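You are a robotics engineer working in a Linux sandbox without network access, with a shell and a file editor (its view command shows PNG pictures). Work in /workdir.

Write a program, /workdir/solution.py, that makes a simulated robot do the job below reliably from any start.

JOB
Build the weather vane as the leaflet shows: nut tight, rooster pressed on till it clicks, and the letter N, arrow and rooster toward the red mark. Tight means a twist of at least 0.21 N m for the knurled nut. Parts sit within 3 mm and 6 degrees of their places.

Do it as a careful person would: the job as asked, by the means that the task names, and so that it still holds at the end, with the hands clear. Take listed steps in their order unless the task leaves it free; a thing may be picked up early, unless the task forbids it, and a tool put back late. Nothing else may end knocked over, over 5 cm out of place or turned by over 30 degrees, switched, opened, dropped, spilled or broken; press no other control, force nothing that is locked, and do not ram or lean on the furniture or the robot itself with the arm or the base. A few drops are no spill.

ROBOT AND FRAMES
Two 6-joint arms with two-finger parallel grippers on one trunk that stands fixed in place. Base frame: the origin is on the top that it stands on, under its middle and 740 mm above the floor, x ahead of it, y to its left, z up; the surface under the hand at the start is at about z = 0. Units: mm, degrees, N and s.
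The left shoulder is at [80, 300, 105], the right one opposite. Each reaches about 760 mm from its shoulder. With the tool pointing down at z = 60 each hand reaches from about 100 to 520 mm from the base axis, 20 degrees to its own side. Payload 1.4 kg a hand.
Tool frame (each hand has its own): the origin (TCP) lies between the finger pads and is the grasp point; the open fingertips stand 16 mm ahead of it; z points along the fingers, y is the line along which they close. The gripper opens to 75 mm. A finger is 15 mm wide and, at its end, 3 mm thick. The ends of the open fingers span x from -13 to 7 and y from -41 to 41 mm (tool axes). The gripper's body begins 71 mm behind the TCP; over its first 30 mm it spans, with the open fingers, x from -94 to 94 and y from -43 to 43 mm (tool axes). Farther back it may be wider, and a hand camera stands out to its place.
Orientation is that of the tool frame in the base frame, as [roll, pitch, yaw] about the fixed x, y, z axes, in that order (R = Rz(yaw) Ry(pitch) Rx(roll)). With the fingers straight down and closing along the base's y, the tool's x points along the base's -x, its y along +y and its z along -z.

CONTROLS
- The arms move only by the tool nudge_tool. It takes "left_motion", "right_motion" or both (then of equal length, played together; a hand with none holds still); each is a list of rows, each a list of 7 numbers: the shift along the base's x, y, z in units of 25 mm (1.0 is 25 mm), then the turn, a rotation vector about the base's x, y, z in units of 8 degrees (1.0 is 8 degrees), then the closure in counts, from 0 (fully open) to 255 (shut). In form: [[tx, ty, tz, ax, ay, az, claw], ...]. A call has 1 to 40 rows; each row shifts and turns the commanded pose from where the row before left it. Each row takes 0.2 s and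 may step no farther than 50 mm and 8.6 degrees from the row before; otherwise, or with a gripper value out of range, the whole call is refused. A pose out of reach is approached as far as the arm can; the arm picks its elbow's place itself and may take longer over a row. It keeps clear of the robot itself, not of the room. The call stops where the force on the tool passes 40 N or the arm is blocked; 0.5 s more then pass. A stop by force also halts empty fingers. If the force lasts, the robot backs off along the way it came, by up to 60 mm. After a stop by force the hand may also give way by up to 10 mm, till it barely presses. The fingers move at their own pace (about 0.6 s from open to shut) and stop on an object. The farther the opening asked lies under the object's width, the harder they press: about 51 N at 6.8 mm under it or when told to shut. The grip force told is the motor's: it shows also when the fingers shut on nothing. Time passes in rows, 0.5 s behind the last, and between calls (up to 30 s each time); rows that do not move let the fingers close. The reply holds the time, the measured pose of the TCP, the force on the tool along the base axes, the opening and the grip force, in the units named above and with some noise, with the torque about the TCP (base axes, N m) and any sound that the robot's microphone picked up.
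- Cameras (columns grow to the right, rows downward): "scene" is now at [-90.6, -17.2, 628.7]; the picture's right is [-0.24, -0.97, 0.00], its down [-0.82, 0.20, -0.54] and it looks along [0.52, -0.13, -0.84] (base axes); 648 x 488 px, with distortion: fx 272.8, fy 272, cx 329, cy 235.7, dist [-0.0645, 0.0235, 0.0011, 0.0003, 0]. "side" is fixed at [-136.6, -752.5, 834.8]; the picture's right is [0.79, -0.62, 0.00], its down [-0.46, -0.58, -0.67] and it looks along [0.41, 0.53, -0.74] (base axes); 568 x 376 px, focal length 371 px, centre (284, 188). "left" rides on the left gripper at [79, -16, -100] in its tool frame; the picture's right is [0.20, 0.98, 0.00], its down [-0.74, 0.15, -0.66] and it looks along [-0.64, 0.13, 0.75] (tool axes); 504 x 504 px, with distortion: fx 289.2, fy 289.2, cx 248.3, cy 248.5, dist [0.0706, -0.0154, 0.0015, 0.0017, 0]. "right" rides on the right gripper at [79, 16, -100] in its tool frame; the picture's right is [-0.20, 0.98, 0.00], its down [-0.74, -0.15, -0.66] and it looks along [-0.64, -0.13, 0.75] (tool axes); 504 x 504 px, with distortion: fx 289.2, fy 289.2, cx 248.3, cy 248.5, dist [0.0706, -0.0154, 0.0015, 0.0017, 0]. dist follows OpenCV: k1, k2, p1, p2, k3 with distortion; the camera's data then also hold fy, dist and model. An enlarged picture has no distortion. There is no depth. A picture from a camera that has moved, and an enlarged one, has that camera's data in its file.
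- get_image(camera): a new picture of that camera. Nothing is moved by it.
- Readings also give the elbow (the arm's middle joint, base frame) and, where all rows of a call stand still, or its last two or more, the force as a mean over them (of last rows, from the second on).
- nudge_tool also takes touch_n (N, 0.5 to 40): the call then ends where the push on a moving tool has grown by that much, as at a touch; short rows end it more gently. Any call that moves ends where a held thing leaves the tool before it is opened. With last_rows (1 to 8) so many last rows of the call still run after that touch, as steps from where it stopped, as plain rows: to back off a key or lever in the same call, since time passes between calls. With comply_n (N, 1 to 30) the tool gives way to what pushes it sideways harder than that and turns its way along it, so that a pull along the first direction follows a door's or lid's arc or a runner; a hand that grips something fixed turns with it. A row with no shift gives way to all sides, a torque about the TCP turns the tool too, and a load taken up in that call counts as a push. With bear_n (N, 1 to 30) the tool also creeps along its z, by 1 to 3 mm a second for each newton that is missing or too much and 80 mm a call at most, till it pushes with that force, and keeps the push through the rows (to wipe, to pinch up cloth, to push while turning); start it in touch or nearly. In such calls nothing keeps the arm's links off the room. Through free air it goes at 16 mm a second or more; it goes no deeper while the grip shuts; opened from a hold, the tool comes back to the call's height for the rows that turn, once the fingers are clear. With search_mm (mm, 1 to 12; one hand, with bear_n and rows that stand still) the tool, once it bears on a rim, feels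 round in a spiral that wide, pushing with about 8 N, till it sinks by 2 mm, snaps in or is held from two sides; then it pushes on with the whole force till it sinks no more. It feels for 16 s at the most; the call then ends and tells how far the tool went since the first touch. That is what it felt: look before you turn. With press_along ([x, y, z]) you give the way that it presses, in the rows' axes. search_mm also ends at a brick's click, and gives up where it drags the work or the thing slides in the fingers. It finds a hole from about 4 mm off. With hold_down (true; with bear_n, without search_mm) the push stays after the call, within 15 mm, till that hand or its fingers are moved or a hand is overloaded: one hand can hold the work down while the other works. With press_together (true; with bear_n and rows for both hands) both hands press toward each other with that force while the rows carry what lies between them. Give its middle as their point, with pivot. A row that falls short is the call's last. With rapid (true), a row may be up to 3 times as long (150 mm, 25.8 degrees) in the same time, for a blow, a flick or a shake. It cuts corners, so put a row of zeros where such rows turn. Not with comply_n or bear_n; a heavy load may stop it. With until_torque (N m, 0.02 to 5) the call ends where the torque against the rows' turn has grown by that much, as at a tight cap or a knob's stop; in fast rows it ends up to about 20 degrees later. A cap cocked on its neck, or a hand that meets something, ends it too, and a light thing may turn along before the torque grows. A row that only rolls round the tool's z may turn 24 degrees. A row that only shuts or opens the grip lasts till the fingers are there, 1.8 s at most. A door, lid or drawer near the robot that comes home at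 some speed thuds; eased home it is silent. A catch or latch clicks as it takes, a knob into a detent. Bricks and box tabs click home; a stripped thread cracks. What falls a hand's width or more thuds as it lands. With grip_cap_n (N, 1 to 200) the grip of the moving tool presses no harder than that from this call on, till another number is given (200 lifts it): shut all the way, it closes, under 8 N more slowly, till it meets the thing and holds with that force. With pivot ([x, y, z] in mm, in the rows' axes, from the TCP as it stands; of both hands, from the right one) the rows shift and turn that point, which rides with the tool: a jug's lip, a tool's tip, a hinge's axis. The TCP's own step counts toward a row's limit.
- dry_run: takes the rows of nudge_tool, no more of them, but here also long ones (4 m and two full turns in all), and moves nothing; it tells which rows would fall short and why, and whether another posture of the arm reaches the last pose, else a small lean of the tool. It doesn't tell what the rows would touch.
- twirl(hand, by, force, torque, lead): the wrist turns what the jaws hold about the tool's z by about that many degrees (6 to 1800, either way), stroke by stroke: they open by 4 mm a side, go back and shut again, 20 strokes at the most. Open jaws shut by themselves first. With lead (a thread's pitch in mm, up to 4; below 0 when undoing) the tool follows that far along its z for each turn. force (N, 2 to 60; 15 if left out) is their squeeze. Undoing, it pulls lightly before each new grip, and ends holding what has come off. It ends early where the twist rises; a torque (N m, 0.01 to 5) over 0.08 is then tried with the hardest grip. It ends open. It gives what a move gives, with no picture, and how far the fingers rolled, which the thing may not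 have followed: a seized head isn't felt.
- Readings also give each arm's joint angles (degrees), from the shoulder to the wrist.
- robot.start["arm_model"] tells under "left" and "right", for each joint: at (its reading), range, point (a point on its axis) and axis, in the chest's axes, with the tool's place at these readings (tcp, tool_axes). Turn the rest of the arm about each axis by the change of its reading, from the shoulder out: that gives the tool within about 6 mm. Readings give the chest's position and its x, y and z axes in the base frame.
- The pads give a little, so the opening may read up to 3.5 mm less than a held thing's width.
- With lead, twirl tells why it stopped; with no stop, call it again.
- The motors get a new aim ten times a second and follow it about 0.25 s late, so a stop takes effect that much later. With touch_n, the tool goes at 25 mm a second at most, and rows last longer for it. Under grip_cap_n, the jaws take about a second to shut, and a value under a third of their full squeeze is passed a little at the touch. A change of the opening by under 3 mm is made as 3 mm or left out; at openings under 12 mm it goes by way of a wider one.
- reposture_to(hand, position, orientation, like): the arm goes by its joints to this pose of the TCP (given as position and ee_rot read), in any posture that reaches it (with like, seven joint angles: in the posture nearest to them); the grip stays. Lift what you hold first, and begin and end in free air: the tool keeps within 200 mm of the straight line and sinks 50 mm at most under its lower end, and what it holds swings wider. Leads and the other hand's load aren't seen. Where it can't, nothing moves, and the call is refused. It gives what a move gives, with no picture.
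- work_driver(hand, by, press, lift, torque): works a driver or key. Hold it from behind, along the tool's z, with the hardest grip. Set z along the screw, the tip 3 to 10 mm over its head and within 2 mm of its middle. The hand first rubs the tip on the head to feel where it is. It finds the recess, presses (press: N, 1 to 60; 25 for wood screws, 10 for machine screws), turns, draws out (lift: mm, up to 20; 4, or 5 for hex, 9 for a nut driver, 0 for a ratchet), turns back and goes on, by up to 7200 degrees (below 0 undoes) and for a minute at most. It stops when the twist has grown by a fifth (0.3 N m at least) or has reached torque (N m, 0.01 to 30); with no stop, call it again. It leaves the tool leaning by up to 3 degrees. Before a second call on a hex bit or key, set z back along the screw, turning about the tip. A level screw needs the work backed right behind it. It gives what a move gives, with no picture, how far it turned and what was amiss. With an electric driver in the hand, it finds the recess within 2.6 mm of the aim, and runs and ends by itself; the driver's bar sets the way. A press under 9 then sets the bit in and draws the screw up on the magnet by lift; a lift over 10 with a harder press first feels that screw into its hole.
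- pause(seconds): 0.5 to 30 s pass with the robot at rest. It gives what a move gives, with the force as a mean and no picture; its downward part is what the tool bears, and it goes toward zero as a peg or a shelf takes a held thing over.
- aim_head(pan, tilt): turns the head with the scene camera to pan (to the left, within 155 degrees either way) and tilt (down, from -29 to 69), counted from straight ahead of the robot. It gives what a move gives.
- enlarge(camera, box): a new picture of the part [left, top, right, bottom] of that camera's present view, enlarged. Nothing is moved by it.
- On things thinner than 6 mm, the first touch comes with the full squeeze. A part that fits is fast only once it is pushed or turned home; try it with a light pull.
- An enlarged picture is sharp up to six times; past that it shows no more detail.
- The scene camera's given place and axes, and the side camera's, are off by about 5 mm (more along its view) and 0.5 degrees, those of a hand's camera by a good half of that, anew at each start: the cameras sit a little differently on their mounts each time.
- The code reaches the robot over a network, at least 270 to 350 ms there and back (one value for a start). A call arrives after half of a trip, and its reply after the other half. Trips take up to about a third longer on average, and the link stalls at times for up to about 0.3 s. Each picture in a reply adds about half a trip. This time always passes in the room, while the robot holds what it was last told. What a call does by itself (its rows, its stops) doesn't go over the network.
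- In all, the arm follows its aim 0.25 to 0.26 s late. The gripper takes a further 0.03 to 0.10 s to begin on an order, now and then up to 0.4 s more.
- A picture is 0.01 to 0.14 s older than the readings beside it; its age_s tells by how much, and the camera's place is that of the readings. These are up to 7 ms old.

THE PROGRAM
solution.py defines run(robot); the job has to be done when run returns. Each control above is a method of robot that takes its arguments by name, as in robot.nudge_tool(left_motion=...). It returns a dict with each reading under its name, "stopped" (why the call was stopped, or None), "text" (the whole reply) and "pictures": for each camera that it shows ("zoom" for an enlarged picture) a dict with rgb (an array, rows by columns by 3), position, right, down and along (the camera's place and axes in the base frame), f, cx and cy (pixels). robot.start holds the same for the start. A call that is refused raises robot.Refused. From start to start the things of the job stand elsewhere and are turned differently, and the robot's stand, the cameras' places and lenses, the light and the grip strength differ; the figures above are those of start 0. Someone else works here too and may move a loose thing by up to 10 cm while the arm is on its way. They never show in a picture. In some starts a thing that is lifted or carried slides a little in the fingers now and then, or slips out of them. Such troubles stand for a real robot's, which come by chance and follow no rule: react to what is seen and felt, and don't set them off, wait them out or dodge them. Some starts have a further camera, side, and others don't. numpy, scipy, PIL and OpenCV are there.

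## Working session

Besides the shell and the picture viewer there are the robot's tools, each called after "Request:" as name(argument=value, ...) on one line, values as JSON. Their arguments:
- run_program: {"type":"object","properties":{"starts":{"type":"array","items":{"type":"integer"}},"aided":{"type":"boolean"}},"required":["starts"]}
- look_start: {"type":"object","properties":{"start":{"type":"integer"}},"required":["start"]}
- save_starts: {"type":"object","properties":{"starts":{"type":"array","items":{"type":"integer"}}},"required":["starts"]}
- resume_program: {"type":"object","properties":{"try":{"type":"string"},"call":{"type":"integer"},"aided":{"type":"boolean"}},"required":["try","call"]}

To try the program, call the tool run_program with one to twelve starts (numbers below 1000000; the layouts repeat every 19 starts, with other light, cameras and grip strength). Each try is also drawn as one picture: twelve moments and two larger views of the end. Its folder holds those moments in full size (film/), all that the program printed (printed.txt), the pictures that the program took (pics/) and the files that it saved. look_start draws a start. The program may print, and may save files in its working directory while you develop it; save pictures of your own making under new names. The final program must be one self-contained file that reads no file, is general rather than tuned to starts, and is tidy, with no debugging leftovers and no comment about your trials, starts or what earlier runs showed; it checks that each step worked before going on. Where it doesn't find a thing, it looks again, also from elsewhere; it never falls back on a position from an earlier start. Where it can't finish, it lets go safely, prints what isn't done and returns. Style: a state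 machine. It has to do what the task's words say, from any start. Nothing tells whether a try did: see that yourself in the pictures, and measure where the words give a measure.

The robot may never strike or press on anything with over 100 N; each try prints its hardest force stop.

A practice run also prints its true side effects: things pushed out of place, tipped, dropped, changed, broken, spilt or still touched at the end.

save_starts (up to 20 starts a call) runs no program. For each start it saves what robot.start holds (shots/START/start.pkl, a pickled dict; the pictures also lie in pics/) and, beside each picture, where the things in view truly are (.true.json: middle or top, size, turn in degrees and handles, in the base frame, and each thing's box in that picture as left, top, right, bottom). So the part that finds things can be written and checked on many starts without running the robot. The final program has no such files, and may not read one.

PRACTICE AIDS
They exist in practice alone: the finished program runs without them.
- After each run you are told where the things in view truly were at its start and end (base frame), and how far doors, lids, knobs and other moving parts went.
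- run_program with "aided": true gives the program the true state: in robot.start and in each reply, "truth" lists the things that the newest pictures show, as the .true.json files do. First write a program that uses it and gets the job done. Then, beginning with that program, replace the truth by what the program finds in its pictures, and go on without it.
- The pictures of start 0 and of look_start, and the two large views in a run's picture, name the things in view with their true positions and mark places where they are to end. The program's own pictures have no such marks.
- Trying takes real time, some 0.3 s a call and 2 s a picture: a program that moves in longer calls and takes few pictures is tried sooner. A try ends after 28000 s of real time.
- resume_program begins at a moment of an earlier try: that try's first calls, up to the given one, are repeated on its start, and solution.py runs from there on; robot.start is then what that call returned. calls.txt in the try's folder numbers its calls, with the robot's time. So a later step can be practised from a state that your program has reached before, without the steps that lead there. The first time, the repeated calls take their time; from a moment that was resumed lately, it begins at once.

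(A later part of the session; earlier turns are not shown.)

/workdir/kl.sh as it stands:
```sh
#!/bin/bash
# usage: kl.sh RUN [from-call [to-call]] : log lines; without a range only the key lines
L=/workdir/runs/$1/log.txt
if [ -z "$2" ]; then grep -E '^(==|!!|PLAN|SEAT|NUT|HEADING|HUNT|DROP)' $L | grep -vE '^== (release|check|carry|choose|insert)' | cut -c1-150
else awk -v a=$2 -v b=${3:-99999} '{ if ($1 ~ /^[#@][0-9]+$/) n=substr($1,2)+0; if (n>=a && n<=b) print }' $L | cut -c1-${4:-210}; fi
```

```bash
cd /workdir; ./kl.sh 034_start42 | cut -c1-125 | grep -v "^== \(recover\|find\)"
```

```text
== wake mast call 0 t0 real0
== survey mast call 2 t7 real3
== pick mast call 87 t124 real114
PLAN mast right tilt 48 w 12 cost 0.6 turn 90 skew 0 -> base final [ 393. -298. 55.]
PLAN mast right tilt 45 w 12 cost 0.0 turn 90 skew None -> base final [ 391. -298. 55.]
DROP mast call 102 [378.0, -275.1, 225.5]
!! TROUBLE carry mast call 103 Trouble('the mast slipped out of the fingers')
HUNT site call 114 2 [ 353. -254. 0.] 0.35 [ 431. -322. 28.] up [0.53 0.76 0.38] yaw -156
HUNT sure False [ 0. 0. -2000.] up [0. 0. 1.] low -2032.2
HUNT site call 120 2 [ 304. -304. 0.] 0.66 [ 267. -323. 21.] up [ 1. -0.03 -0.07] yaw -89
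HUNT site call 122 3 [ 304. -304. 0.] 0.71 [ 270. -328. 15.] up [ 0.04 1. -0.05] yaw 22
HUNT sure True [ 267.2 -330.2 28.9] up [-0.06 0.99 -0.16] low -1.7
== pick mast call 123 t196 real195
== shove mast call 123 t196 real199
PLAN shove right 0
HUNT site call 139 2 [ 339. -350. 0.] 0.72 [ 273. -326. 13.] up [ 0.05 1. -0.05] yaw 23
HUNT site call 141 3 [ 339. -350. 0.] 0.71 [ 273. -326. 15.] up [ 0.06 1. -0.05] yaw 22
HUNT sure True [ 272.5 -326.3 14.8] up [ 0.03 1. -0.06] low 0.7
== pick mast call 142 t249 real243
PLAN mast right tilt 76 w 12 cost 3.7 turn 90 skew 0 -> base final [ 394. -295. 55.]
PLAN mast right tilt 75 w 12 cost 1.0 turn 90 skew None -> base final [ 395. -295. 55.]
SEAT mast [-0.23 -0.1 -0.23 0.03 0.09 -0.8 ] mast -0.8
== pick sleeve call 172 t305 real277
PLAN sleeve right tilt 46 w 28 cost 3.6 turn 90 skew 0 -> mast final [ 394. -295. 60.]
PLAN sleeve right tilt 46 w 28 cost 3.2 turn 90 skew None -> mast final [ 394. -295. 60.]
DROP sleeve call 185 [216.3, -712.2, 134.7]
!! TROUBLE carry sleeve call 186 Trouble('the sleeve slipped out of the fingers')
HUNT site call 195 2 [ 210. -699. 0.] 0.97 [ 209. -700. 25.] up [ 0.01 0. -1. ] yaw -105
HUNT site call 197 3 [ 210. -699. 0.] 0.97 [ 209. -700. 25.] up [-0. 0.01 -1. ] yaw -24
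HUNT sure True [ 209.1 -700.2 25. ] up [-0. 0. -1.] low -0.1
== pick sleeve call 198 t369 real339
PLAN sleeve right tilt 30 w 28 cost 4.4 turn 90 skew 0 -> mast final [ 394. -295. 60.]
PLAN sleeve right tilt 30 w 28 cost 4.3 turn 90 skew None -> mast final [ 394. -295. 60.]
SEAT sleeve [0.11 0.15 0.24 0.38 0. 0. ] mast 0.4
== pick large ball call 224 t435 real387
PLAN large ball right tilt 46 w 56 cost 2.5 turn 90 skew 0 -> mast final [ 394. -295. 85.]
PLAN large ball right tilt 47 w 56 cost 2.0 turn 90 skew None -> mast final [ 394. -295. 85.]
SEAT large ball [-0.32 0.21 -1.95 -0. 0.56 -0.02] mast 0.2
== pick cross call 255 t495 real436
PLAN cross right tilt 38 w 24.8 cost 0.4 turn 90 skew 0 -> mast final [ 393. -295. 135.]
!! TROUBLE pick cross call 259 Trouble('the cross is not where it was')
HUNT site call 266 2 [ 341. -658. 0.] 0.80 [ 344. -667. -1.] up [0. 0. 1.] yaw 100
HUNT site call 268 3 [ 341. -658. 0.] 0.80 [ 344. -667. -1.] up [0. 0. 1.] yaw 100
HUNT sure True [ 343.6 -666.5 -0.1] up [-0. 0. 1.] low -0.2
== pick cross call 269 t527 real465
PLAN cross right tilt 38 w 24.8 cost 2.3 turn 90 skew 0 -> mast final [ 393. -295. 135.]
PLAN cross right tilt 38 w 24.8 cost 0.2 turn 90 skew None -> mast final [ 393. -295. 135.]
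DROP cross call 280 [398.2, -602.7, 181.4]
!! TROUBLE carry cross call 281 Trouble('the cross slipped out of the fingers')
HUNT site call 290 2 [ 386. -650. 0.] 0.80 [ 386. -655. 0.] up [-0. 0. 1.] yaw 103
HUNT site call 292 3 [ 386. -650. 0.] 0.80 [ 386. -655. -1.] up [ 0. -0. 1.] yaw -77
HUNT sure True [ 385.7 -654.7 -0.1] up [ 0. -0. 1.] low -0.2
== pick cross call 293 t576 real504
PLAN cross right tilt 38 w 24.8 cost 4.3 turn 90 skew 0 -> mast final [ 393. -295. 135.]
PLAN cross right tilt 38 w 24.8 cost 0.2 turn 90 skew None -> mast final [ 393. -295. 135.]
SEAT cross [-0.38 -0.14 -1.12 0.06 0.78 -0.67] mast -0.0 cross -0.7
== pick S call 327 t635 real562
PLAN S right tilt 32 w 29.9 cost 1.0 turn 0 skew 0 -> cross final [ 393. -210. 153.]
PLAN S right tilt 31 w 29.9 cost 0.0 turn 0 skew None -> cross final [ 393. -210. 153.]
DROP S call 340 [273.6, -112.3, 162.5]
!! TROUBLE carry S call 341 Trouble('the S slipped out of the fingers')
HUNT site call 349 2 [259. -73. 0.] 0.83 [236. -81. 12.] up [-0.01 -1. 0.01] yaw -73
HUNT site call 351 3 [259. -73. 0.] 0.82 [236. -81. 12.] up [-0.01 -1. 0. ] yaw -73
HUNT sure True [237. -82. 13.] up [-0.01 -1. -0. ] low 9.6
== pick S call 352 t684 real606
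PLAN S left tilt 75 w 29.9 cost 10.1 turn 0 skew 0 -> holder rest [ 313. -137. 43.]
!! TROUBLE pick S call 360 Trouble('the fingers missed the S')
== pick S call 362 t712 real620
PLAN S left tilt 75 w 29.9 cost 11.8 turn 0 skew 0 -> holder rest [ 310. -133. 42.]
!! TROUBLE pick S call 365 Trouble('the S is not where it was')
HUNT site call 373 2 [ 233. -118. 0.] 0.85 [ 247. -123. 12.] up [-0.01 -1. -0.01] yaw 71
HUNT site call 375 3 [ 233. -118. 0.] 0.85 [ 247. -123. 12.] up [-0.01 -1. -0.01] yaw 71
HUNT sure True [ 245.7 -124.1 13. ] up [-0. -1. -0.] low 9.6
== pick S call 376 t740 real655
PLAN S right tilt -90 w 10 cost 6.7 turn 0 skew 0 -> None aloft [331. -95. 272.]
PLAN S right tilt -90 w 10 cost 0.3 turn 0 skew None -> None aloft [331. -95. 272.]
== pick S call 387 t778 real679
PLAN S left tilt 20 w 6 cost 3.4 turn 0 skew 0 -> holder rest [ 310. -135. 42.]
PLAN S left tilt 20 w 6 cost 0.0 turn 0 skew None -> holder rest [ 309. -135. 42.]
SEAT S [-0.02 0.13 0.07 0.72 -2.08 -1.08] mast -0.0 cross -0.7
== pick S call 418 t828 real742
PLAN S right tilt 48 w 29.9 cost 0.5 turn 0 skew 0 -> cross final [ 391. -208. 152.]
PLAN S right tilt 47 w 29.9 cost 0.0 turn 0 skew None -> cross final [ 391. -208. 152.]
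SEAT S [-0.2 -0. 0.14 -0.19 -0.75 -0.4 ] mast 1.0 cross 0.1
== pick N call 465 t896 real803
PLAN N right tilt 48 w 30 cost 1.4 turn 0 skew 0 -> cross final [ 393. -377. 154.]
PLAN N right tilt 47 w 30 cost 0.0 turn 0 skew None -> cross final [ 393. -377. 154.]
DROP N call 480 [172.0, -102.3, 115.9]
!! TROUBLE carry N call 481 Trouble('the N slipped out of the fingers')
== pick N call 485 t932 real828
PLAN N right tilt 20 w 30 cost 1.4 turn 0 skew 0 -> cross final [ 393. -377. 154.]
!! TROUBLE pick N call 488 Trouble('the N is not where it was')
== pick N call 506 t965 real850
PLAN N right tilt 48 w 30 cost 3.5 turn 0 skew 0 -> cross final [ 393. -377. 155.]
PLAN N right tilt 47 w 30 cost 0.0 turn 0 skew None -> cross final [ 393. -377. 155.]
SEAT N [-0.36 0.17 -0.16 0.03 0.26 -0.22] mast -0.1 cross 0.2
== pick W call 534 t1016 real898
PLAN W right tilt 24 w 6 cost 1.0 turn 180 skew 0 -> cross final [ 477. -291. 153.]
PLAN W right tilt 25 w 6 cost 0.3 turn 180 skew None -> cross final [ 477. -291. 153.]
DROP W call 547 [393.1, -126.7, 185.4]
!! TROUBLE carry W call 548 Trouble('the W slipped out of the fingers')
HUNT site call 555 2 [ 411. -110. 0.] 0.82 [ 382. -123. 3.] up [ 0. -1. -0.01] yaw -89
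HUNT site call 557 3 [ 411. -110. 0.] 0.83 [ 382. -123. 4.] up [ 0. 1. -0.01] yaw 91
HUNT sure True [ 381.5 -122.8 3.5] up [ 0.01 1. -0.01] low 0.1
== pick W call 558 t1067 real945
PLAN W left tilt 120 w 10 cost 7.1 turn 0 skew 0 -> None aloft [334. 17. 275.]
!! TROUBLE pick W call 566 Trouble('the fingers missed the W')
== pick W call 568 t1097 real959
PLAN W left tilt 120 w 10 cost 7.1 turn 0 skew 0 -> None aloft [404. 17. 135.]
PLAN W left tilt 120 w 10 cost 0.2 turn 0 skew None -> None aloft [404. 17. 135.]
!! TROUBLE carry W call 579 Trouble('the W slipped out of the fingers')
HUNT site call 588 2 [ 380. -123. 0.] 0.86 [ 375. -121. 5.] up [-0. -1. -0.01] yaw -89
HUNT site call 590 3 [ 380. -123. 0.] 0.85 [ 376. -122. 4.] up [ 0. 1. -0.01] yaw 91
HUNT sure True [ 375.6 -121.8 3.3] up [ 0. 1. -0.01] low -0.1
== pick W call 591 t1139 real1001
PLAN W right tilt 105 w 10 cost 6.1 turn 0 skew 0 -> None aloft [263. -90. 138.]
PLAN W right tilt 106 w 10 cost 0.3 turn 0 skew None -> None aloft [263. -90. 138.]
== pick W call 602 t1169 real1018
PLAN W left tilt 32 w 40.4 cost 2.7 turn 0 skew 0 -> holder rest [ 310. -136. 43.]
PLAN W left tilt 32 w 40.4 cost 0.0 turn 0 skew None -> holder rest [ 310. -136. 43.]
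SEAT W [ 0.29 -0.64 -0.23 0.14 0.16 -2.32] mast -0.1 cross 0.2
== pick W call 629 t1210 real1054
PLAN W right tilt 32 w 6 cost 0.1 turn 0 skew 0 -> cross final [ 477. -291. 153.]
PLAN W right tilt 31 w 6 cost 0.0 turn 0 skew None -> cross final [ 477. -291. 153.]
SEAT W [-0.03 -0.04 0.15 0.38 -0.6 -0.41] mast -1.0 cross -0.1
== pick E call 655 t1255 real1096
PLAN E right tilt 24 w 6 cost 1.0 turn 0 skew 0 -> cross final [ 307. -295. 153.]
PLAN E right tilt 24 w 6 cost 0.1 turn 0 skew None -> cross final [ 307. -295. 153.]
DROP E call 668 [293.0, -281.8, 207.6]
!! TROUBLE carry E call 669 Trouble('the E slipped out of the fingers')
HUNT site call 687 2 [ 227. -242. 0.] 0.89 [ 244. -248. 8.] up [ 0.43 -0.9 -0.04] yaw 74
HUNT site call 689 3 [ 227. -242. 0.] 0.89 [ 244. -248. 8.] up [ 0.43 -0.9 -0.04] yaw 74
HUNT sure True [ 243. -247.7 9.8] up [ 0.46 -0.89 -0.04] low -0.3
== pick E call 690 t1330 real1153
PLAN E right tilt 0 w 42.3 cost 7.3 turn 0 skew 0 -> None aloft [393. 49. 177.]
!! TROUBLE pick E call 698 Trouble('the fingers missed the E')
== pick E call 700 t1351 real1164
PLAN E right tilt 0 w 42.3 cost 9.7 turn 0 skew 0 -> None aloft [393. 49. 177.]
!! TROUBLE pick E call 712 Trouble('the fingers missed the E')
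== pick E call 714 t1371 real1179
PLAN E left tilt 27 w 42.3 cost 8.8 turn 0 skew 0 -> None aloft [273. -59. 189.]
!! TROUBLE pick E call 723 Trouble('the fingers missed the E')
== pick E call 725 t1397 real1196
PLAN E right tilt -60 w 28.0 cost 4.7 turn 0 skew 0 -> holder rest [ 306. -137. 44.]
PLAN E right tilt -60 w 28.0 cost 1.3 turn 0 skew None -> holder rest [ 306. -137. 44.]
!! TROUBLE insert E call 783 Trouble('something is in the way of the right hand')
```

```bash
cd /workdir && ls && wc -l src/*.py && ls tries 2>/dev/null | tail -5
```

```text
dev
kl.sh
last.sh
mont.py
pics
runs
shots
solution.py
src
src_bak1
src_bak2
src_bak3
src_bak4
start0
v
    18 src/s00_head.py
   168 src/s10_geom.py
   239 src/s20_shape.py
   127 src/s25_parts.py
   221 src/s30_vision.py
   125 src/s32_detect.py
   224 src/s35_belief.py
   150 src/s40_plan.py
   197 src/s50_rig.py
   434 src/s55_grips.py
   151 src/s58_search.py
   161 src/s59_hunt.py
   188 src/s60_skills.py
   220 src/s65_turn.py
   245 src/s70_job.py
  2868 total
```

```bash
cd /workdir && cat src/s70_job.py
```

```text
# ---------------------------------------------------------------- the job

DITHER = np.array([(0, 0), (0, 0), (1.5, 0), (-1.5, 0), (0, 1.5), (0, -1.5)])
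MOST_TRIES = 14  # for one step of the leaflet; then the part is put away


class Job:
    """The state machine: each state does one step, checks it, and returns the next state."""

    def __init__(self, robot):
        self.rig, self.todo = Rig(robot), list(PARTS.values())
        self.home = self.survey  # where to go on after a setback
        self.tries, self.shunned, self.hitches = 0, [], 0
        self.leg = self.origin = self.cameras = self.spot = None
        for name, slot in SLOTS.items():
            self.rig.things[name].put(self.rig.things["holder"], slot, IN_SLOT, PARTS[name].entry)

    def run(self, state):
        while state:
            try:
                state = state()
            except (Trouble, self.rig.robot.Refused) as trouble:
                print(f"{state.__name__}: {trouble}")
                self.tries += 1
                state = None if state in (self.give_up, self.finish) else self.recover

    @property
    def part(self):
        return self.todo[0]

    @property
    def thing(self):
        return self.rig.things[self.part.name]

    def goal(self):
        """The part's place; the arrow may go on at any heading."""
        part = self.part
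        turns = {turn: abs(wrap(turn)) / 180 for turn in ANY_TURN} if part.name == "arrow" else dict.fromkeys(part.same, 0)
        return Berth(self.rig.things[part.host], part.seat, part.entry, turns, True)

    def way(self):
        return Way(self.rig, self.part, self.shunned)

    def seated(self):
        if self.thing.parent is not self.rig.things[self.part.host]:
            return False
        if self.part.name == "rooster":
            return self.rig.clicked
        off = inverse(self.part.seat) @ self.thing.relative()
        return norm(off[:2, 3]) < 3 and lean(off) < 6 and off[2, 3] < (6 if self.part.name == "nut" else 3)

    def wake(self):
        for arm in self.rig.arms.values():
            yaw = bearing_of(arm.read[:3, 3] - SHOULDER[arm.hand])
            raised = tool_pose((*arm.read[:2, 3] - 20 * rz(yaw)[:2, 0], 270), yaw, 35)
            self.rig.glide(arm, shift(z=20) @ arm.pose(), raised)
        return self.survey

    def survey(self):
        search(self.rig, [self.rig.things[name] for name in PATTERNS])
        calibrate(self.rig)
        self.home = self.choose
        return self.choose

    def choose(self):
        """Decides what the part at hand needs next."""
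        if self.tries > MOST_TRIES:
            return self.give_up
        if not self.thing.known():
            return self.find
        if self.seated():
            return {"nut": self.tighten, "rooster": self.point}.get(self.part.name, self.next_step)
        self.tries += 1
        if self.part.name == "rooster" and not isinstance(self.thing.parent, Arm):
            return self.offer_arrow
        return self.pick

    def find(self):
        """Looks for a lost part in the berths near where it was lost, and then all over the table."""
        rig, thing, holder = self.rig, self.thing, self.rig.things["holder"]
        leg = self.leg or Leg()
        cameras = [rig.cameras[leg.arm.hand]] if leg.arm else []
        berths = [(berth, turn) for berth, turn in ((leg.berth, leg.turn), (self.origin, 0))
                  if berth and berth.host and norm((berth.pose()[:3, 3] - self.spot)[:2]) < 30]
        if thing.parent is holder:
            holder.lost, holder.hint = True, 1
            search(rig, [holder], cameras)
        for berth, turn in berths:
            berth.receive(thing, turn)
            if confirm(rig, thing, []):
                return self.choose
        hunt(rig, self.part, self.spot, cameras)
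        return self.choose

    def offer_arrow(self):
        """Turns the arrow to where the rooster can best be brought to it."""
        arrow, least, best = self.rig.things["arrow"], np.inf, 0
        anchor, way = arrow.anchor, self.way()
        for turn in sorted(range(-180, 180, 15), key=abs):
            arrow.anchor, effort = anchor @ spin(turn), (turn != 0) * 0.5 + abs(turn) / 200
            if (cost := way.first_leg(self.goal(), least - effort).cost + effort) < least:
                least, best = cost, turn
        arrow.anchor = anchor
        swing(self.rig, heading_on_base(self.rig, arrow) + best, 3.5)
        return self.pick

    def pick(self):
        rig, thing = self.rig, self.thing
        self.spot, in_hand = thing.pose()[:3, 3], isinstance(thing.parent, Arm)
        self.origin = None if in_hand else Berth(thing.parent, thing.relative(), thing.entry, {0: 0})
        if not (leg := self.way().next_leg(self.goal())):
            if thing.parent is None:
                return self.shove
            thing.lost = not in_hand
            raise Trouble(f"no hand can bring the {thing.name} to its place")
        self.leg = leg
        if not in_hand:
            park(rig, rig.other(leg.arm))
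        reach_for(rig, thing, self.leg)
        take(rig, thing, self.leg)
        self.hitches = 0
        return self.carry

    def shove(self):
        """Pushes a part that no hand can take toward open ground, and looks for it there."""
        rig = self.rig
        self.leg, push = plan_shove(rig, self.thing)
        arm = self.leg.arm
        park(rig, rig.other(arm))
        reach_for(rig, self.thing, self.leg)
        self.spot = self.thing.points().mean(0) + push
        self.thing.forget()
        rig.glide(arm, shift(*push) @ arm.pose(), mm=5, touch_n=20)
        rig.glide(arm, arm.pose() @ STANDOFF, mm=10)
        return self.choose

    def carry(self):
        """Takes the part over its berth or, where this hold does not serve for that, over a resting place."""
        rig, arm = self.rig, self.leg.arm
        wanted = [self.leg.berth] if self.hitches < 2 and self.tries <= MOST_TRIES else []
        look_at_load(rig, arm)
        self.leg = plan_placing(rig, self.leg, itertools.chain(wanted, resting_places(rig, self.part), lying_places(rig, self.part)))
        park(rig, rig.other(arm))
        rig.travel(arm, goal_of(self.leg, self.leg.berth.entry + HOVER))
        if self.leg.berth.aloft:
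            return self.choose
        self.cameras = watch(rig, self.leg) if self.leg.berth.host else [rig.cameras[arm.hand]]
        return self.insert if self.leg.berth.host else self.set_down

    def set_down(self):
        look_at_load(self.rig, self.leg.arm)
        self.rig.settle(self.leg.arm, goal_of(self.leg, 6))
        lower(self.rig, self.leg)
        return self.release

    def insert(self):
        """Lines the part up and lowers it until it is seen to have gone in."""
        rig, leg, berth = self.rig, self.leg, self.leg.berth
        rig.clicked = False
        for aside in near_side(leg) + DITHER:
            line_up(rig, leg, self.cameras, berth.entry + 4, aside)
            lower(rig, leg, aside)
            inspect(rig, leg, self.cameras)
            if rig.clicked or norm(offset(leg)[:2]) < 3.5 and offset(leg)[2] < berth.deep_enough(leg.hold):
                return self.click if berth.final and self.part.name == "rooster" else self.release
            rig.relax(leg.arm)
            lift_clear(rig, leg.arm, berth, 7)
        raise Trouble(f"the {self.part.name} does not go in")

    def click(self):
        press(self.rig, self.leg.arm)
        if not self.rig.clicked:
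            raise Trouble("the rooster did not click")
        return self.release

    def release(self):
        self.spot = self.thing.pose()[:3, 3]
        let_go(self.rig, self.leg)
        return self.check

    def check(self):
        if not confirm(self.rig, self.thing, self.cameras):
            self.thing.forget()
            raise Trouble(f"the {self.thing.name} is not where it was put")
        return self.choose

    def tighten(self):
        tighten(self.rig)
        return self.next_step

    def point(self):
        """Turns the arrow to the red mark, and makes sure that it stays there when the hands have left."""
        arrow = self.thing.parent
        self.thing.put(arrow, self.part.seat, np.full(6, 0.4), self.part.entry)
        swing(self.rig, 0, 1.8)
        self.finish()
        if not confirm(self.rig, arrow, []) or abs(heading_on_base(self.rig, arrow)) > 3.2:
            raise Trouble("the arrow does not point to the red mark")
        return self.next_step

    def next_step(self):
        self.todo.pop(0)
        self.tries, self.shunned, self.leg = 0, [], None
        return self.choose if self.todo else self.finish

    def finish(self):
        for arm in self.rig.arms.values():
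            park(self.rig, arm)

    def recover(self):
        """Gets the arms out of any push, and goes on with what they still hold."""
        if self.tries > MOST_TRIES + 4:
            return self.give_up
        for arm in self.rig.arms.values():
            if arm.load and not arm.holding():
                self.spot = arm.load.pose()[:3, 3]
                arm.load.forget()
                arm.load = None
            self.rig.relax(arm)
        if not self.leg:
            return self.home
        self.shunned.append(self.leg)
        self.hitches += 1
        if not self.leg.arm.load:
            return self.home
        if self.rig.clicked and self.part.name == "rooster":
            return self.release
        for berth in filter(None, (self.origin, self.leg.berth)):
            lift_clear(self.rig, self.leg.arm, berth)
        return self.carry

    def give_up(self):
        """Says what remains to be done; a part that could not be put away is lowered until it touches, and let go."""
        print("Not done:", ", ".join(part.name for part in self.todo))
        for arm in self.rig.arms.values():
            if arm.load:
                self.rig.glide(arm, shift(z=-arm.load.points()[:, 2].min()) @ arm.pose(), mm=5, touch_n=10)
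                self.rig.relax(arm)
                withdraw(self.rig, arm)
        return self.finish


def run(robot):
    job = Job(robot)
    job.run(job.wake)
```

```bash
cd /workdir && cat src/s60_skills.py src/s50_rig.py
```

```text
# ---------------------------------------------------------------- picking and placing

SLID = np.array([2.5, 0.5, 2.5, 1.5, 4, 1.5])  # how far a thing may slide between the fingers, in the tool's axes
NUDGED = np.array([4, 4, 0.5, 1, 1, 4])
ASKEW = np.array([1, 1, 4, 3, 3, 5])
SWUNG = np.array([0, 0, 0, 0, 0, 12])
LOOSE = {"arrow": SWUNG, "holder": NUDGED}
WEIGHTS = {"mast": 2.3}  # N


def borne(rig, host):
    return [thing for thing in rig.things.values() if thing.parent is host]


def around(rig, host, thing, doubt):
    """The doubts with which to look at a thing and, before it, at its host, at what bears that and at what else that bears."""
    others = host.bearers()[-2:] + borne(rig, host) if isinstance(host, Thing) else [] if host else grounds_at(rig, thing.points())
    return {**{other: LOOSE.get(other.name) for other in others if other is not thing}, thing: doubt}


def reach_for(rig, thing, leg):
    """Brings the open fingers round a part, looking on the way, since it may have been moved."""
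    arm, camera, (symmetry, skew) = leg.arm, rig.cameras[leg.arm.hand], leg.side
    tool, opening = spin(skew) @ leg.hold.tool, leg.hold.opening + 1.5 * abs(skew)
    thing.pass_to(thing.parent, symmetry)
    planned, in_hand = thing.pose(), isinstance(thing.parent, Arm)
    doubt = SLID if in_hand else NUDGED + TIPPY.get(thing.name, 0)

    def look_again():
        if thing not in look(rig, camera, around(rig, thing.parent, thing, doubt), thing.points(), 20):
            thing.lost = not in_hand
            raise Trouble(f"the {thing.name} is not where it was")
        if norm(thing.pose()[:3, 3] - planned[:3, 3]) > 15:
            raise Trouble(f"the {thing.name} has moved")

    rig.travel(arm, planned @ tool @ STANDOFF, opening, stop_short=True)
    if not rig.in_view(camera, thing):
        for _ in views_of(rig, arm, thing.points(), (0, 25, 220)):
            look_again()
        rig.travel(arm, thing.pose() @ tool @ STANDOFF, opening)
    for stages in ((50, 24), (0,)):
        if rig.in_view(camera, thing):
            look_again()
        rig.glide(arm, *[thing.pose() @ tool @ shift(z=-back) for back in stages], mm=12)
    rig.settle(arm, thing.pose() @ tool, 1.4)


def take(rig, thing, leg):
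    """Shuts the fingers, which centre and square the part, and lifts it free or has the other hand let go of it."""
    arm, hold = leg.arm, leg.hold
    rig.grip(arm, 0, grip_cap_n=200)
    if abs(arm.gap - hold.width + 1.2) > 3.3:
        rig.grip(arm, hold.opening)
        raise Trouble(f"the fingers missed the {thing.name}")
    parent, anchor = thing.parent, thing.relative()
    if isinstance(parent, Thing):
        rig.unsettle(parent)
    thing.pass_to(arm, spin(leg.side[1]))
    arm.load, arm.grasp = thing, arm.gap
    squared = 0 if thing.shape.sphere else 1
    rig.belief.loosen(thing.name, (0.7, 3, 0.7, 1 + 2 * squared, 1.5, 1 + 2 * squared), thing.anchor[:3, :3].T)
    rig.belief.learn(lambda: thing.relative() @ hold.tool, np.eye(4), np.diag([0, 2, 0, 2 * squared, 0, 2 * squared]))
    if isinstance(parent, Arm):
        withdraw(rig, parent, 16, 50)
    elif not draw_up(rig, arm, thing.entry + 16, WEIGHTS.get(thing.name, 0.5)):
        arm.load = None
        thing.put(parent, anchor, ON_TABLE / 4, thing.entry)
        rig.grip(arm, hold.opening)
        raise Trouble(f"the {thing.name} is stuck")


def withdraw(rig, arm, spare=13, back=35):
    """Opens the fingers a little and takes them straight back."""
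    arm.load = None
    rig.grip(arm, arm.gap + spare)
    rig.glide(arm, arm.pose() @ shift(z=-back), mm=10)


def draw_up(rig, arm, height, weight):
    """Lifts the held part straight up; the joints' aims lead for its weight, since a sagging wrist wedges it in its slot."""
    start, point = arm.read, arm.load.relative()[:3, 3]
    joints = backward(arm.hand, np.array([shift(z=rise) @ start for rise in np.r_[0, np.arange(0, height, 3), height]]))
    for pull in (weight, weight + 2.5):
        way = [forward(arm.hand, q - give(arm.hand, q, point) * pull) for q in joints]
        rig.play(arm, way[:2] + eased(way[1:], 8, 3))
        if norm(arm.read[:3, 3] - start[:3, 3] - height * UP) < 7.5 + 2 * (pull - weight):
            return True
        rig.play(arm, eased([way[-1], way[0], start], 8, 3))
    return False


def look_at_load(rig, arm):
    """Finds how the part lies in the fingers, where it may have slid."""
    return any(look(rig, rig.cameras[arm.hand], {arm.load: SLID * wide}, margin=12 * wide) for wide in (1, 3))


def goal_of(leg, rise, aside=(0, 0)):
    """The tool's pose when the held part is this far above its seat."""
    return leg.berth.pose() @ spin(leg.turn) @ shift(*aside, rise) @ leg.berth.rest @ inverse(leg.arm.load.relative())


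def offset(leg):
    """Where the held part is, counted from its seat."""
    return carry(inverse(leg.berth.pose() @ spin(leg.turn)), leg.arm.load.pose()[:3, 3]) - leg.berth.rest[:3, 3]


def watch(rig, leg):
    """Sends the other hand to where its camera sees the berth across this hand's line of sight; returns the cameras."""
    arm, berth = leg.arm, leg.berth
    points = carry(berth.pose(), circle(12, berth.mouth()) + np.arange(-2, 6)[:, None] * UP * 3)
    along = bearing_of(points.mean(0) - rig.cameras[arm.hand].pose()[:3, 3])
    options = grid(range(-180, 180, 15), (20, 32, 44, 55, 65), (170, 220, 280, 350, 430))
    costs = 2.5 * np.cos((options[:, 0] - along) * DEG) ** 2 + np.abs(options[:, 1] - 48) / 40 + options[:, 2] / 200
    low = goal_of(leg, berth.shortfall(leg.hold))
    camera = go_to_see(rig, rig.other(arm), points, options, costs, backward(arm.hand, np.array([low, low @ STANDOFF])))
    return [camera or head_on(rig, points.mean(0)), rig.cameras[arm.hand]]


def head_on(rig, point):
    rig.note(rig.robot.aim_head(pan=float(bearing_of(point - rig.cameras["scene"].pose()[:3, 3])), tilt=45))
    return rig.cameras["scene"]


def inspect(rig, leg, cameras):
    """Looks at the held part together with what it goes on; the mast, where it is hidden, shows by what sits on it."""
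    thing, host = leg.arm.load, leg.berth.host
    points = carry(thing.pose(), np.vstack([circle(15, -35), circle(15, 40)]))
    seen, marks = set(), {host, *borne(rig, host)} if leg.berth.threaded() else {host}
    for wide in (1, 3):
        for camera in cameras if wide == 1 else cameras + [head_on(rig, points.mean(0))]:
            seen.update(look(rig, camera, around(rig, host, thing, SLID * wide), points, 20 * wide))
        if thing in seen and seen & marks:
            return
    raise Trouble(f"the {host.name if thing in seen else thing.name} is not to be seen")


def near_side(leg):
    """An offset toward the wrist: the chamfer on that side steers the soft arm, whereas the one beyond would lock it."""
    wrist = links(leg.arm.hand, leg.arm.true_joints())[2][0]
    return 2.0 * unit(carry(inverse(leg.berth.pose() @ spin(leg.turn)), wrist) - leg.berth.entry * UP)[:2]


def line_up(rig, leg, cameras, rise, aside):
    """Brings the held part down to this height over its seat, step by step, until it is seen to be in line."""
    arm = leg.arm
    for _ in range(6):
        inspect(rig, leg, cameras)
        at, off = offset(leg), difference(goal_of(leg, rise, aside), arm.pose())
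        if norm(at[:2] - aside) < 1.2 and abs(at[2] - rise) < 2.5 and norm(off[3:]) < 1.5:
            break
        rig.settle(arm, goal_of(leg, rise + 3 * (norm(at[:2] - aside) > 3), aside), tries=3)


def lower(rig, leg, aside=np.zeros(2)):
    """Takes the part down as far as the hand can go, or until it touches; the offset ends once it is in."""
    rises = np.linspace(offset(leg)[2], leg.berth.shortfall(leg.hold) - 2, 9)[1:]
    shares = np.clip((rises - leg.berth.entry + 12) / 6, 0, 1)
    rig.push(leg.arm, *[goal_of(leg, rise, aside * share) for rise, share in zip(rises, shares)], mm=5, touch_n=15)
    if leg.berth.host:
        rig.unsettle(leg.berth.host)


def lift_clear(rig, arm, berth, above=HOVER):
    """Lifts the held part straight up if it is in or on the berth."""
    at = arm.load.pose()[:3, 3] - berth.place()[:3, 3]
    if norm(at[:2]) < 25 and at[2] < berth.entry + above - 2:
        rig.glide(arm, *[shift(z=rise) @ arm.pose() for rise in np.linspace(0, berth.entry + above - at[2], 5)], mm=8)


def let_go(rig, leg):
    rig.relax(leg.arm)
    leg.berth.receive(leg.arm.load, leg.turn)
    withdraw(rig, leg.arm)


def confirm(rig, thing, cameras):
    """Whether a part is seen where it has been put: by these cameras, or else from other places."""
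    def others():
        yield head_on(rig, thing.pose()[:3, 3])
        for arm in rig.arms.values():
            park(rig, rig.other(arm))
            yield from views_of(rig, arm, thing.points(), (-40, 35, 200), (40, 35, 200))

    doubt = ASKEW + LOOSE.get(thing.name, 0) if thing.parent else NUDGED + TIPPY.get(thing.name, 0)
    doubts = around(rig, thing.parent, thing, doubt)
    return any(thing in look(rig, camera, doubts, thing.points(), 20, 0.6) for camera in itertools.chain(cameras, others()))


# ---------------------------------------------------------------- moving and looking

PLAY = {"base": 0, "holder": (0.8, 0.8, 0, 0, 0, 0.4), "mast": (0.25, 0.25, 0.1, 0.6, 0.6, 1),
        "cross": (0.3, 0.3, 0.2, 0.8, 0.8, 1.5), "arrow": (0.3, 0.3, 0.2, 0.8, 0.8, 2)}
LOW_THINGS = 40  # travel stays above whatever may lie unseen on the table


def claw_for(gap):
    return int(np.clip(round(255 * (1 - gap / 75)), 0, 255))


def eased(poses, mm, degrees):
    """Poses along a densely given path, one to a row, beginning and ending slowly."""
    steps = np.array([difference(b, a) for a, b in zip(poses, poses[1:])])
    along = np.r_[0, np.cumsum(np.maximum(norm(steps[:, :3]) / mm, norm(steps[:, 3:]) / degrees) + 1e-9)]
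    count = 1
    while (speeds := np.minimum(np.minimum(np.arange(count) + 1, count - np.arange(count)) / 3, 1)).sum() < along[-1]:
        count += 1
    places = np.interp(np.cumsum(speeds) / speeds.sum() * along[-1], along, np.arange(len(poses)))
    return [moved(poses[k], steps[k] * (place - k)) for place, k in zip(places, np.minimum(places.astype(int), len(steps) - 1))]


class Rig:
    """The robot together with all that is believed about it and about the things around it."""

    def __init__(self, robot):
        self.robot, self.belief, self.clicked = robot, Belief(), False
        self.things = {name: Thing(self.belief, name) for name in SHAPES}
        self.arms = {hand: Arm(self.belief, hand, robot.start) for hand in HANDS}
        self.cameras = {name: Camera(self.belief, name, robot.start["pictures"][name], self.arms.get(name))
                        for name in ("scene", *HANDS)}
        self.fence, self.random = Fence(), np.random.default_rng(0)
        for arm in self.arms.values():
            self.fence.admit(SHOULDER[arm.hand])
            self.fence.admit(arm.read[:3, 3])

    def other(self, arm):
        return self.arms[HANDS[arm.hand == "right"]]

    def note(self, reply):
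        for arm in self.arms.values():
            arm.update(reply)
        self.clicked |= "snap" in reply["text"]
        return reply

    # Moves. Poses are true poses of the tool unless they are called readings.

    def play(self, arm, readings, **options):
        """Leads the arm's aim through these readings, one to a row; the reply of the last call is returned."""
        steps = [difference(b, a) for a, b in zip([arm.aim] + readings, readings)]
        rows = [[float(value) for value in (*step[:3] / 25, *step[3:] / 8, arm.claw)] for step in steps]
        for first in range(0, len(rows), 40):
            reply = self.note(self.robot.nudge_tool(**{arm.hand + "_motion": rows[first:first + 40]}, **options))
            stopped = reply["stopped"] or "out of reach" in reply["text"] and "at the end of its reach"
            arm.aim = arm.read if stopped else readings[:first + 40][-1]
            if arm.load and not arm.holding():
                raise Trouble(f"the {arm.load.name} slipped out of the fingers")
            if stopped and (options or not reply["stopped"] and norm(difference(readings[-1], arm.read)) < 8):
                break
            if stopped:
                raise Trouble(f"the {arm.hand} arm stopped: {stopped}")
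        return reply

    def push(self, arm, *poses, mm=15, degrees=5, **options):
        """Moves the aim straight from pose to pose, whether or not the soft arm can follow."""
        return self.play(arm, eased([arm.aim] + [arm.reading_for(where) for where in poses], mm, degrees), **options)

    def glide(self, arm, *poses, **options):
        """Moves a tool that is in free air straight from pose to pose, making up for what it trails its aim."""
        arm.aim = arm.read
        return self.push(arm, *poses, **options)

    def relax(self, arm):
        """Takes back what the aim has been pushed beyond the tool."""
        self.play(arm, eased([arm.aim, arm.read], 8, 3))

    def settle(self, arm, where, mm=1.0, tries=4):
        """Corrects for sag and friction until the tool rests at the pose."""
        wound = np.zeros(6)
        for _ in range(tries):
            off = difference(arm.reading_for(where), arm.read)
            if norm(off[:3]) < mm and norm(off[3:]) < 0.7 * mm:
                break
            self.glide(arm, where)
            wound += difference(arm.aim, arm.read)
            if norm(wound[:3]) > 10:
                arm.aim = moved(arm.read, wound)
                raise Trouble(f"something is in the way of the {arm.hand} hand")

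    def solids(self, *without):
        return [solid for thing in self.things.values() if thing not in without for solid in thing.solids()] + [self.fence]

    def space(self, arm, gap=None, postures=()):
        """The room for this arm's travel, with what it holds; the other arm is going to take the postures."""
        load = as_balls(carry(arm.load.relative(), arm.load.shape.hull(10)), 3) if arm.load else np.zeros((0, 4))
        return Space(arm.hand, round(arm.gap if gap is None else gap), self.solids(arm.load),
                     [self.other(arm).true_joints(), *postures], load, LOW_THINGS)

    def travel(self, arm, where, gap=None, stop_short=False):
        """Takes the tool clear of everything to a pose, or only to the start of the last, straight stretch.

        The fingers take the new gap only after the hand has backed out into the open.
        """
        space, speed = self.space(arm, gap), (42, 8) if not arm.load else (15, 4) if arm.load.shape.round else (28, 6)
        out, before = self.space(arm).way_out(arm.pose(), space), space.way_out(where, space)
        ends = backward(arm.hand, np.array([out, before]))
        way = space.route(*ends, 22) or space.route(*ends, 12)
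        if way is None:
            raise Trouble(f"there is no clear way for the {arm.hand} arm")
        if norm(difference(out, arm.pose())) > 3:
            self.glide(arm, out, mm=20)
        corners, readings = [arm.joints] + [arm.joints_for(forward(arm.hand, joints)) for joints in way], []
        for a, b in zip(corners, corners[1:]):
            readings += eased([forward(arm.hand, joints) for joints in np.linspace(a, b, int(np.abs(b - a).max() / 3) + 2)], *speed)
        if not stop_short:
            readings += eased([readings[-1], arm.reading_for(where)], 20, 5)
        arm.aim, arm.claw = arm.read, arm.claw if gap is None else claw_for(gap)
        self.play(arm, readings)

    def grip(self, arm, gap, **options):
        arm.claw = claw_for(gap)
        return self.play(arm, [arm.aim], **options)

    # Looks.

    def picture(self, camera, points=None, margin=10):
        """A new picture, enlarged around the points if there are any."""
        if points is None:
            view = View(self.robot.get_image(camera=camera.name)["pictures"][camera.name])
        else:
            view = View(self.robot.enlarge(camera=camera.name, box=camera.box(points, margin))["pictures"]["zoom"])
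        if camera.arm:
            camera.arm.set_read(view.given @ inverse(camera.mount))
        else:
            camera.mount = view.given
        for arm in self.arms.values():
            if arm is camera.arm or arm.load:
                arm.refresh()
        return view

    def faces(self, *without):
        """All that can hide a thing from a camera."""
        return np.vstack([arm.faces() for arm in self.arms.values() if arm not in without]
                         + [carry(thing.pose(), thing.shape.faces) for thing in self.things.values()
                            if thing not in without and thing.known() and thing.name not in ("can", "leaflet")])

    def in_view(self, camera, thing):
        """Whether a good part of a thing should show in a camera's picture."""
        eye, pixels = inverse(camera.pose()), camera.pixels(thing.points())
        inside = ((pixels > 10) & (pixels < camera.size - 10)).all(1)
        return (inside & ~hidden(carry(eye, thing.points()), carry(eye, self.faces(thing)))).mean() > 0.4

    def match(self, camera, view, thing, doubt=0):
        """Lays a thing on a picture, allowing that it has moved by the doubt (mm and degrees, in its parent's axes)."""
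        expected, covariance = self.belief.expect(lambda: inverse(camera.pose()) @ thing.pose())
        covariance += model_noise(expected)
        eye = inverse(camera.pose())
        root = np.kron(np.eye(2), (eye @ thing.parent.pose() if thing.parent else eye)[:3, :3]) * doubt
        match = Match(view, thing.shape, expected, covariance + root @ root.T, carry(eye, self.faces(thing)))
        match.surprise = match.distance(covariance)
        return match

    def observe(self, camera, view, thing, doubt=None, least=0.55):
        """Learns a thing's pose from a picture, where it is expected or else within the doubt; tells whether it was seen."""
        match, moved_by = self.match(camera, view, thing), None
        if doubt is not None and match.count and (match.found < 0.8 or match.surprise > 4):
            wider = self.match(camera, view, thing, doubt)
            gain = wider.found * min(wider.count / match.count / 0.85, 1) - match.found
            if gain > (-0.01 if match.surprise > 4 else max(0.08, 16 / match.count)):
                match, moved_by = wider, doubt
        if match.found < least or match.count < 25:
            return False
        if moved_by is not None:
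            self.belief.loosen(thing.name, moved_by, thing.anchor[:3, :3].T)
        elif match.surprise > 3.5:
            self.belief.loosen((camera.name, "drift" if camera.arm else "mount"), Arm.DRIFT)
            self.unsettle(thing)
        self.belief.learn(lambda: inverse(camera.pose()) @ thing.pose(), match.pose, match.information, match.pull,
                          model_noise(match.pose))
        return True

    def unsettle(self, thing):
        """A thing has been touched: it, and all that bears it, may have shifted within its play."""
        for bearer in thing.bearers():
            self.belief.loosen(bearer.name, PLAY.get(bearer.name, (0.3, 0.3, 0.2, 0.7, 0.7, 1)))

    def calibrate_camera(self, arm):
        """Finds how a hand's camera sits on its mount from the fingers in its picture."""
        camera, fingers = self.cameras[arm.hand], finger_shape(arm.gap)
        view = self.picture(camera, carry(arm.pose(), fingers.hull()), 12)
        match = Match(view, fingers, *self.belief.expect(lambda: inverse(camera.seat())), np.zeros((0, 3, 3)))
        if match.found > 0.5:
            self.belief.learn(lambda: inverse(camera.seat()), match.pose, match.information, match.pull,
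                              np.diag(np.square([0.2, 0.6, 0.8, 0.5, 0.5, 0.3])))
        return match.found > 0.5
```

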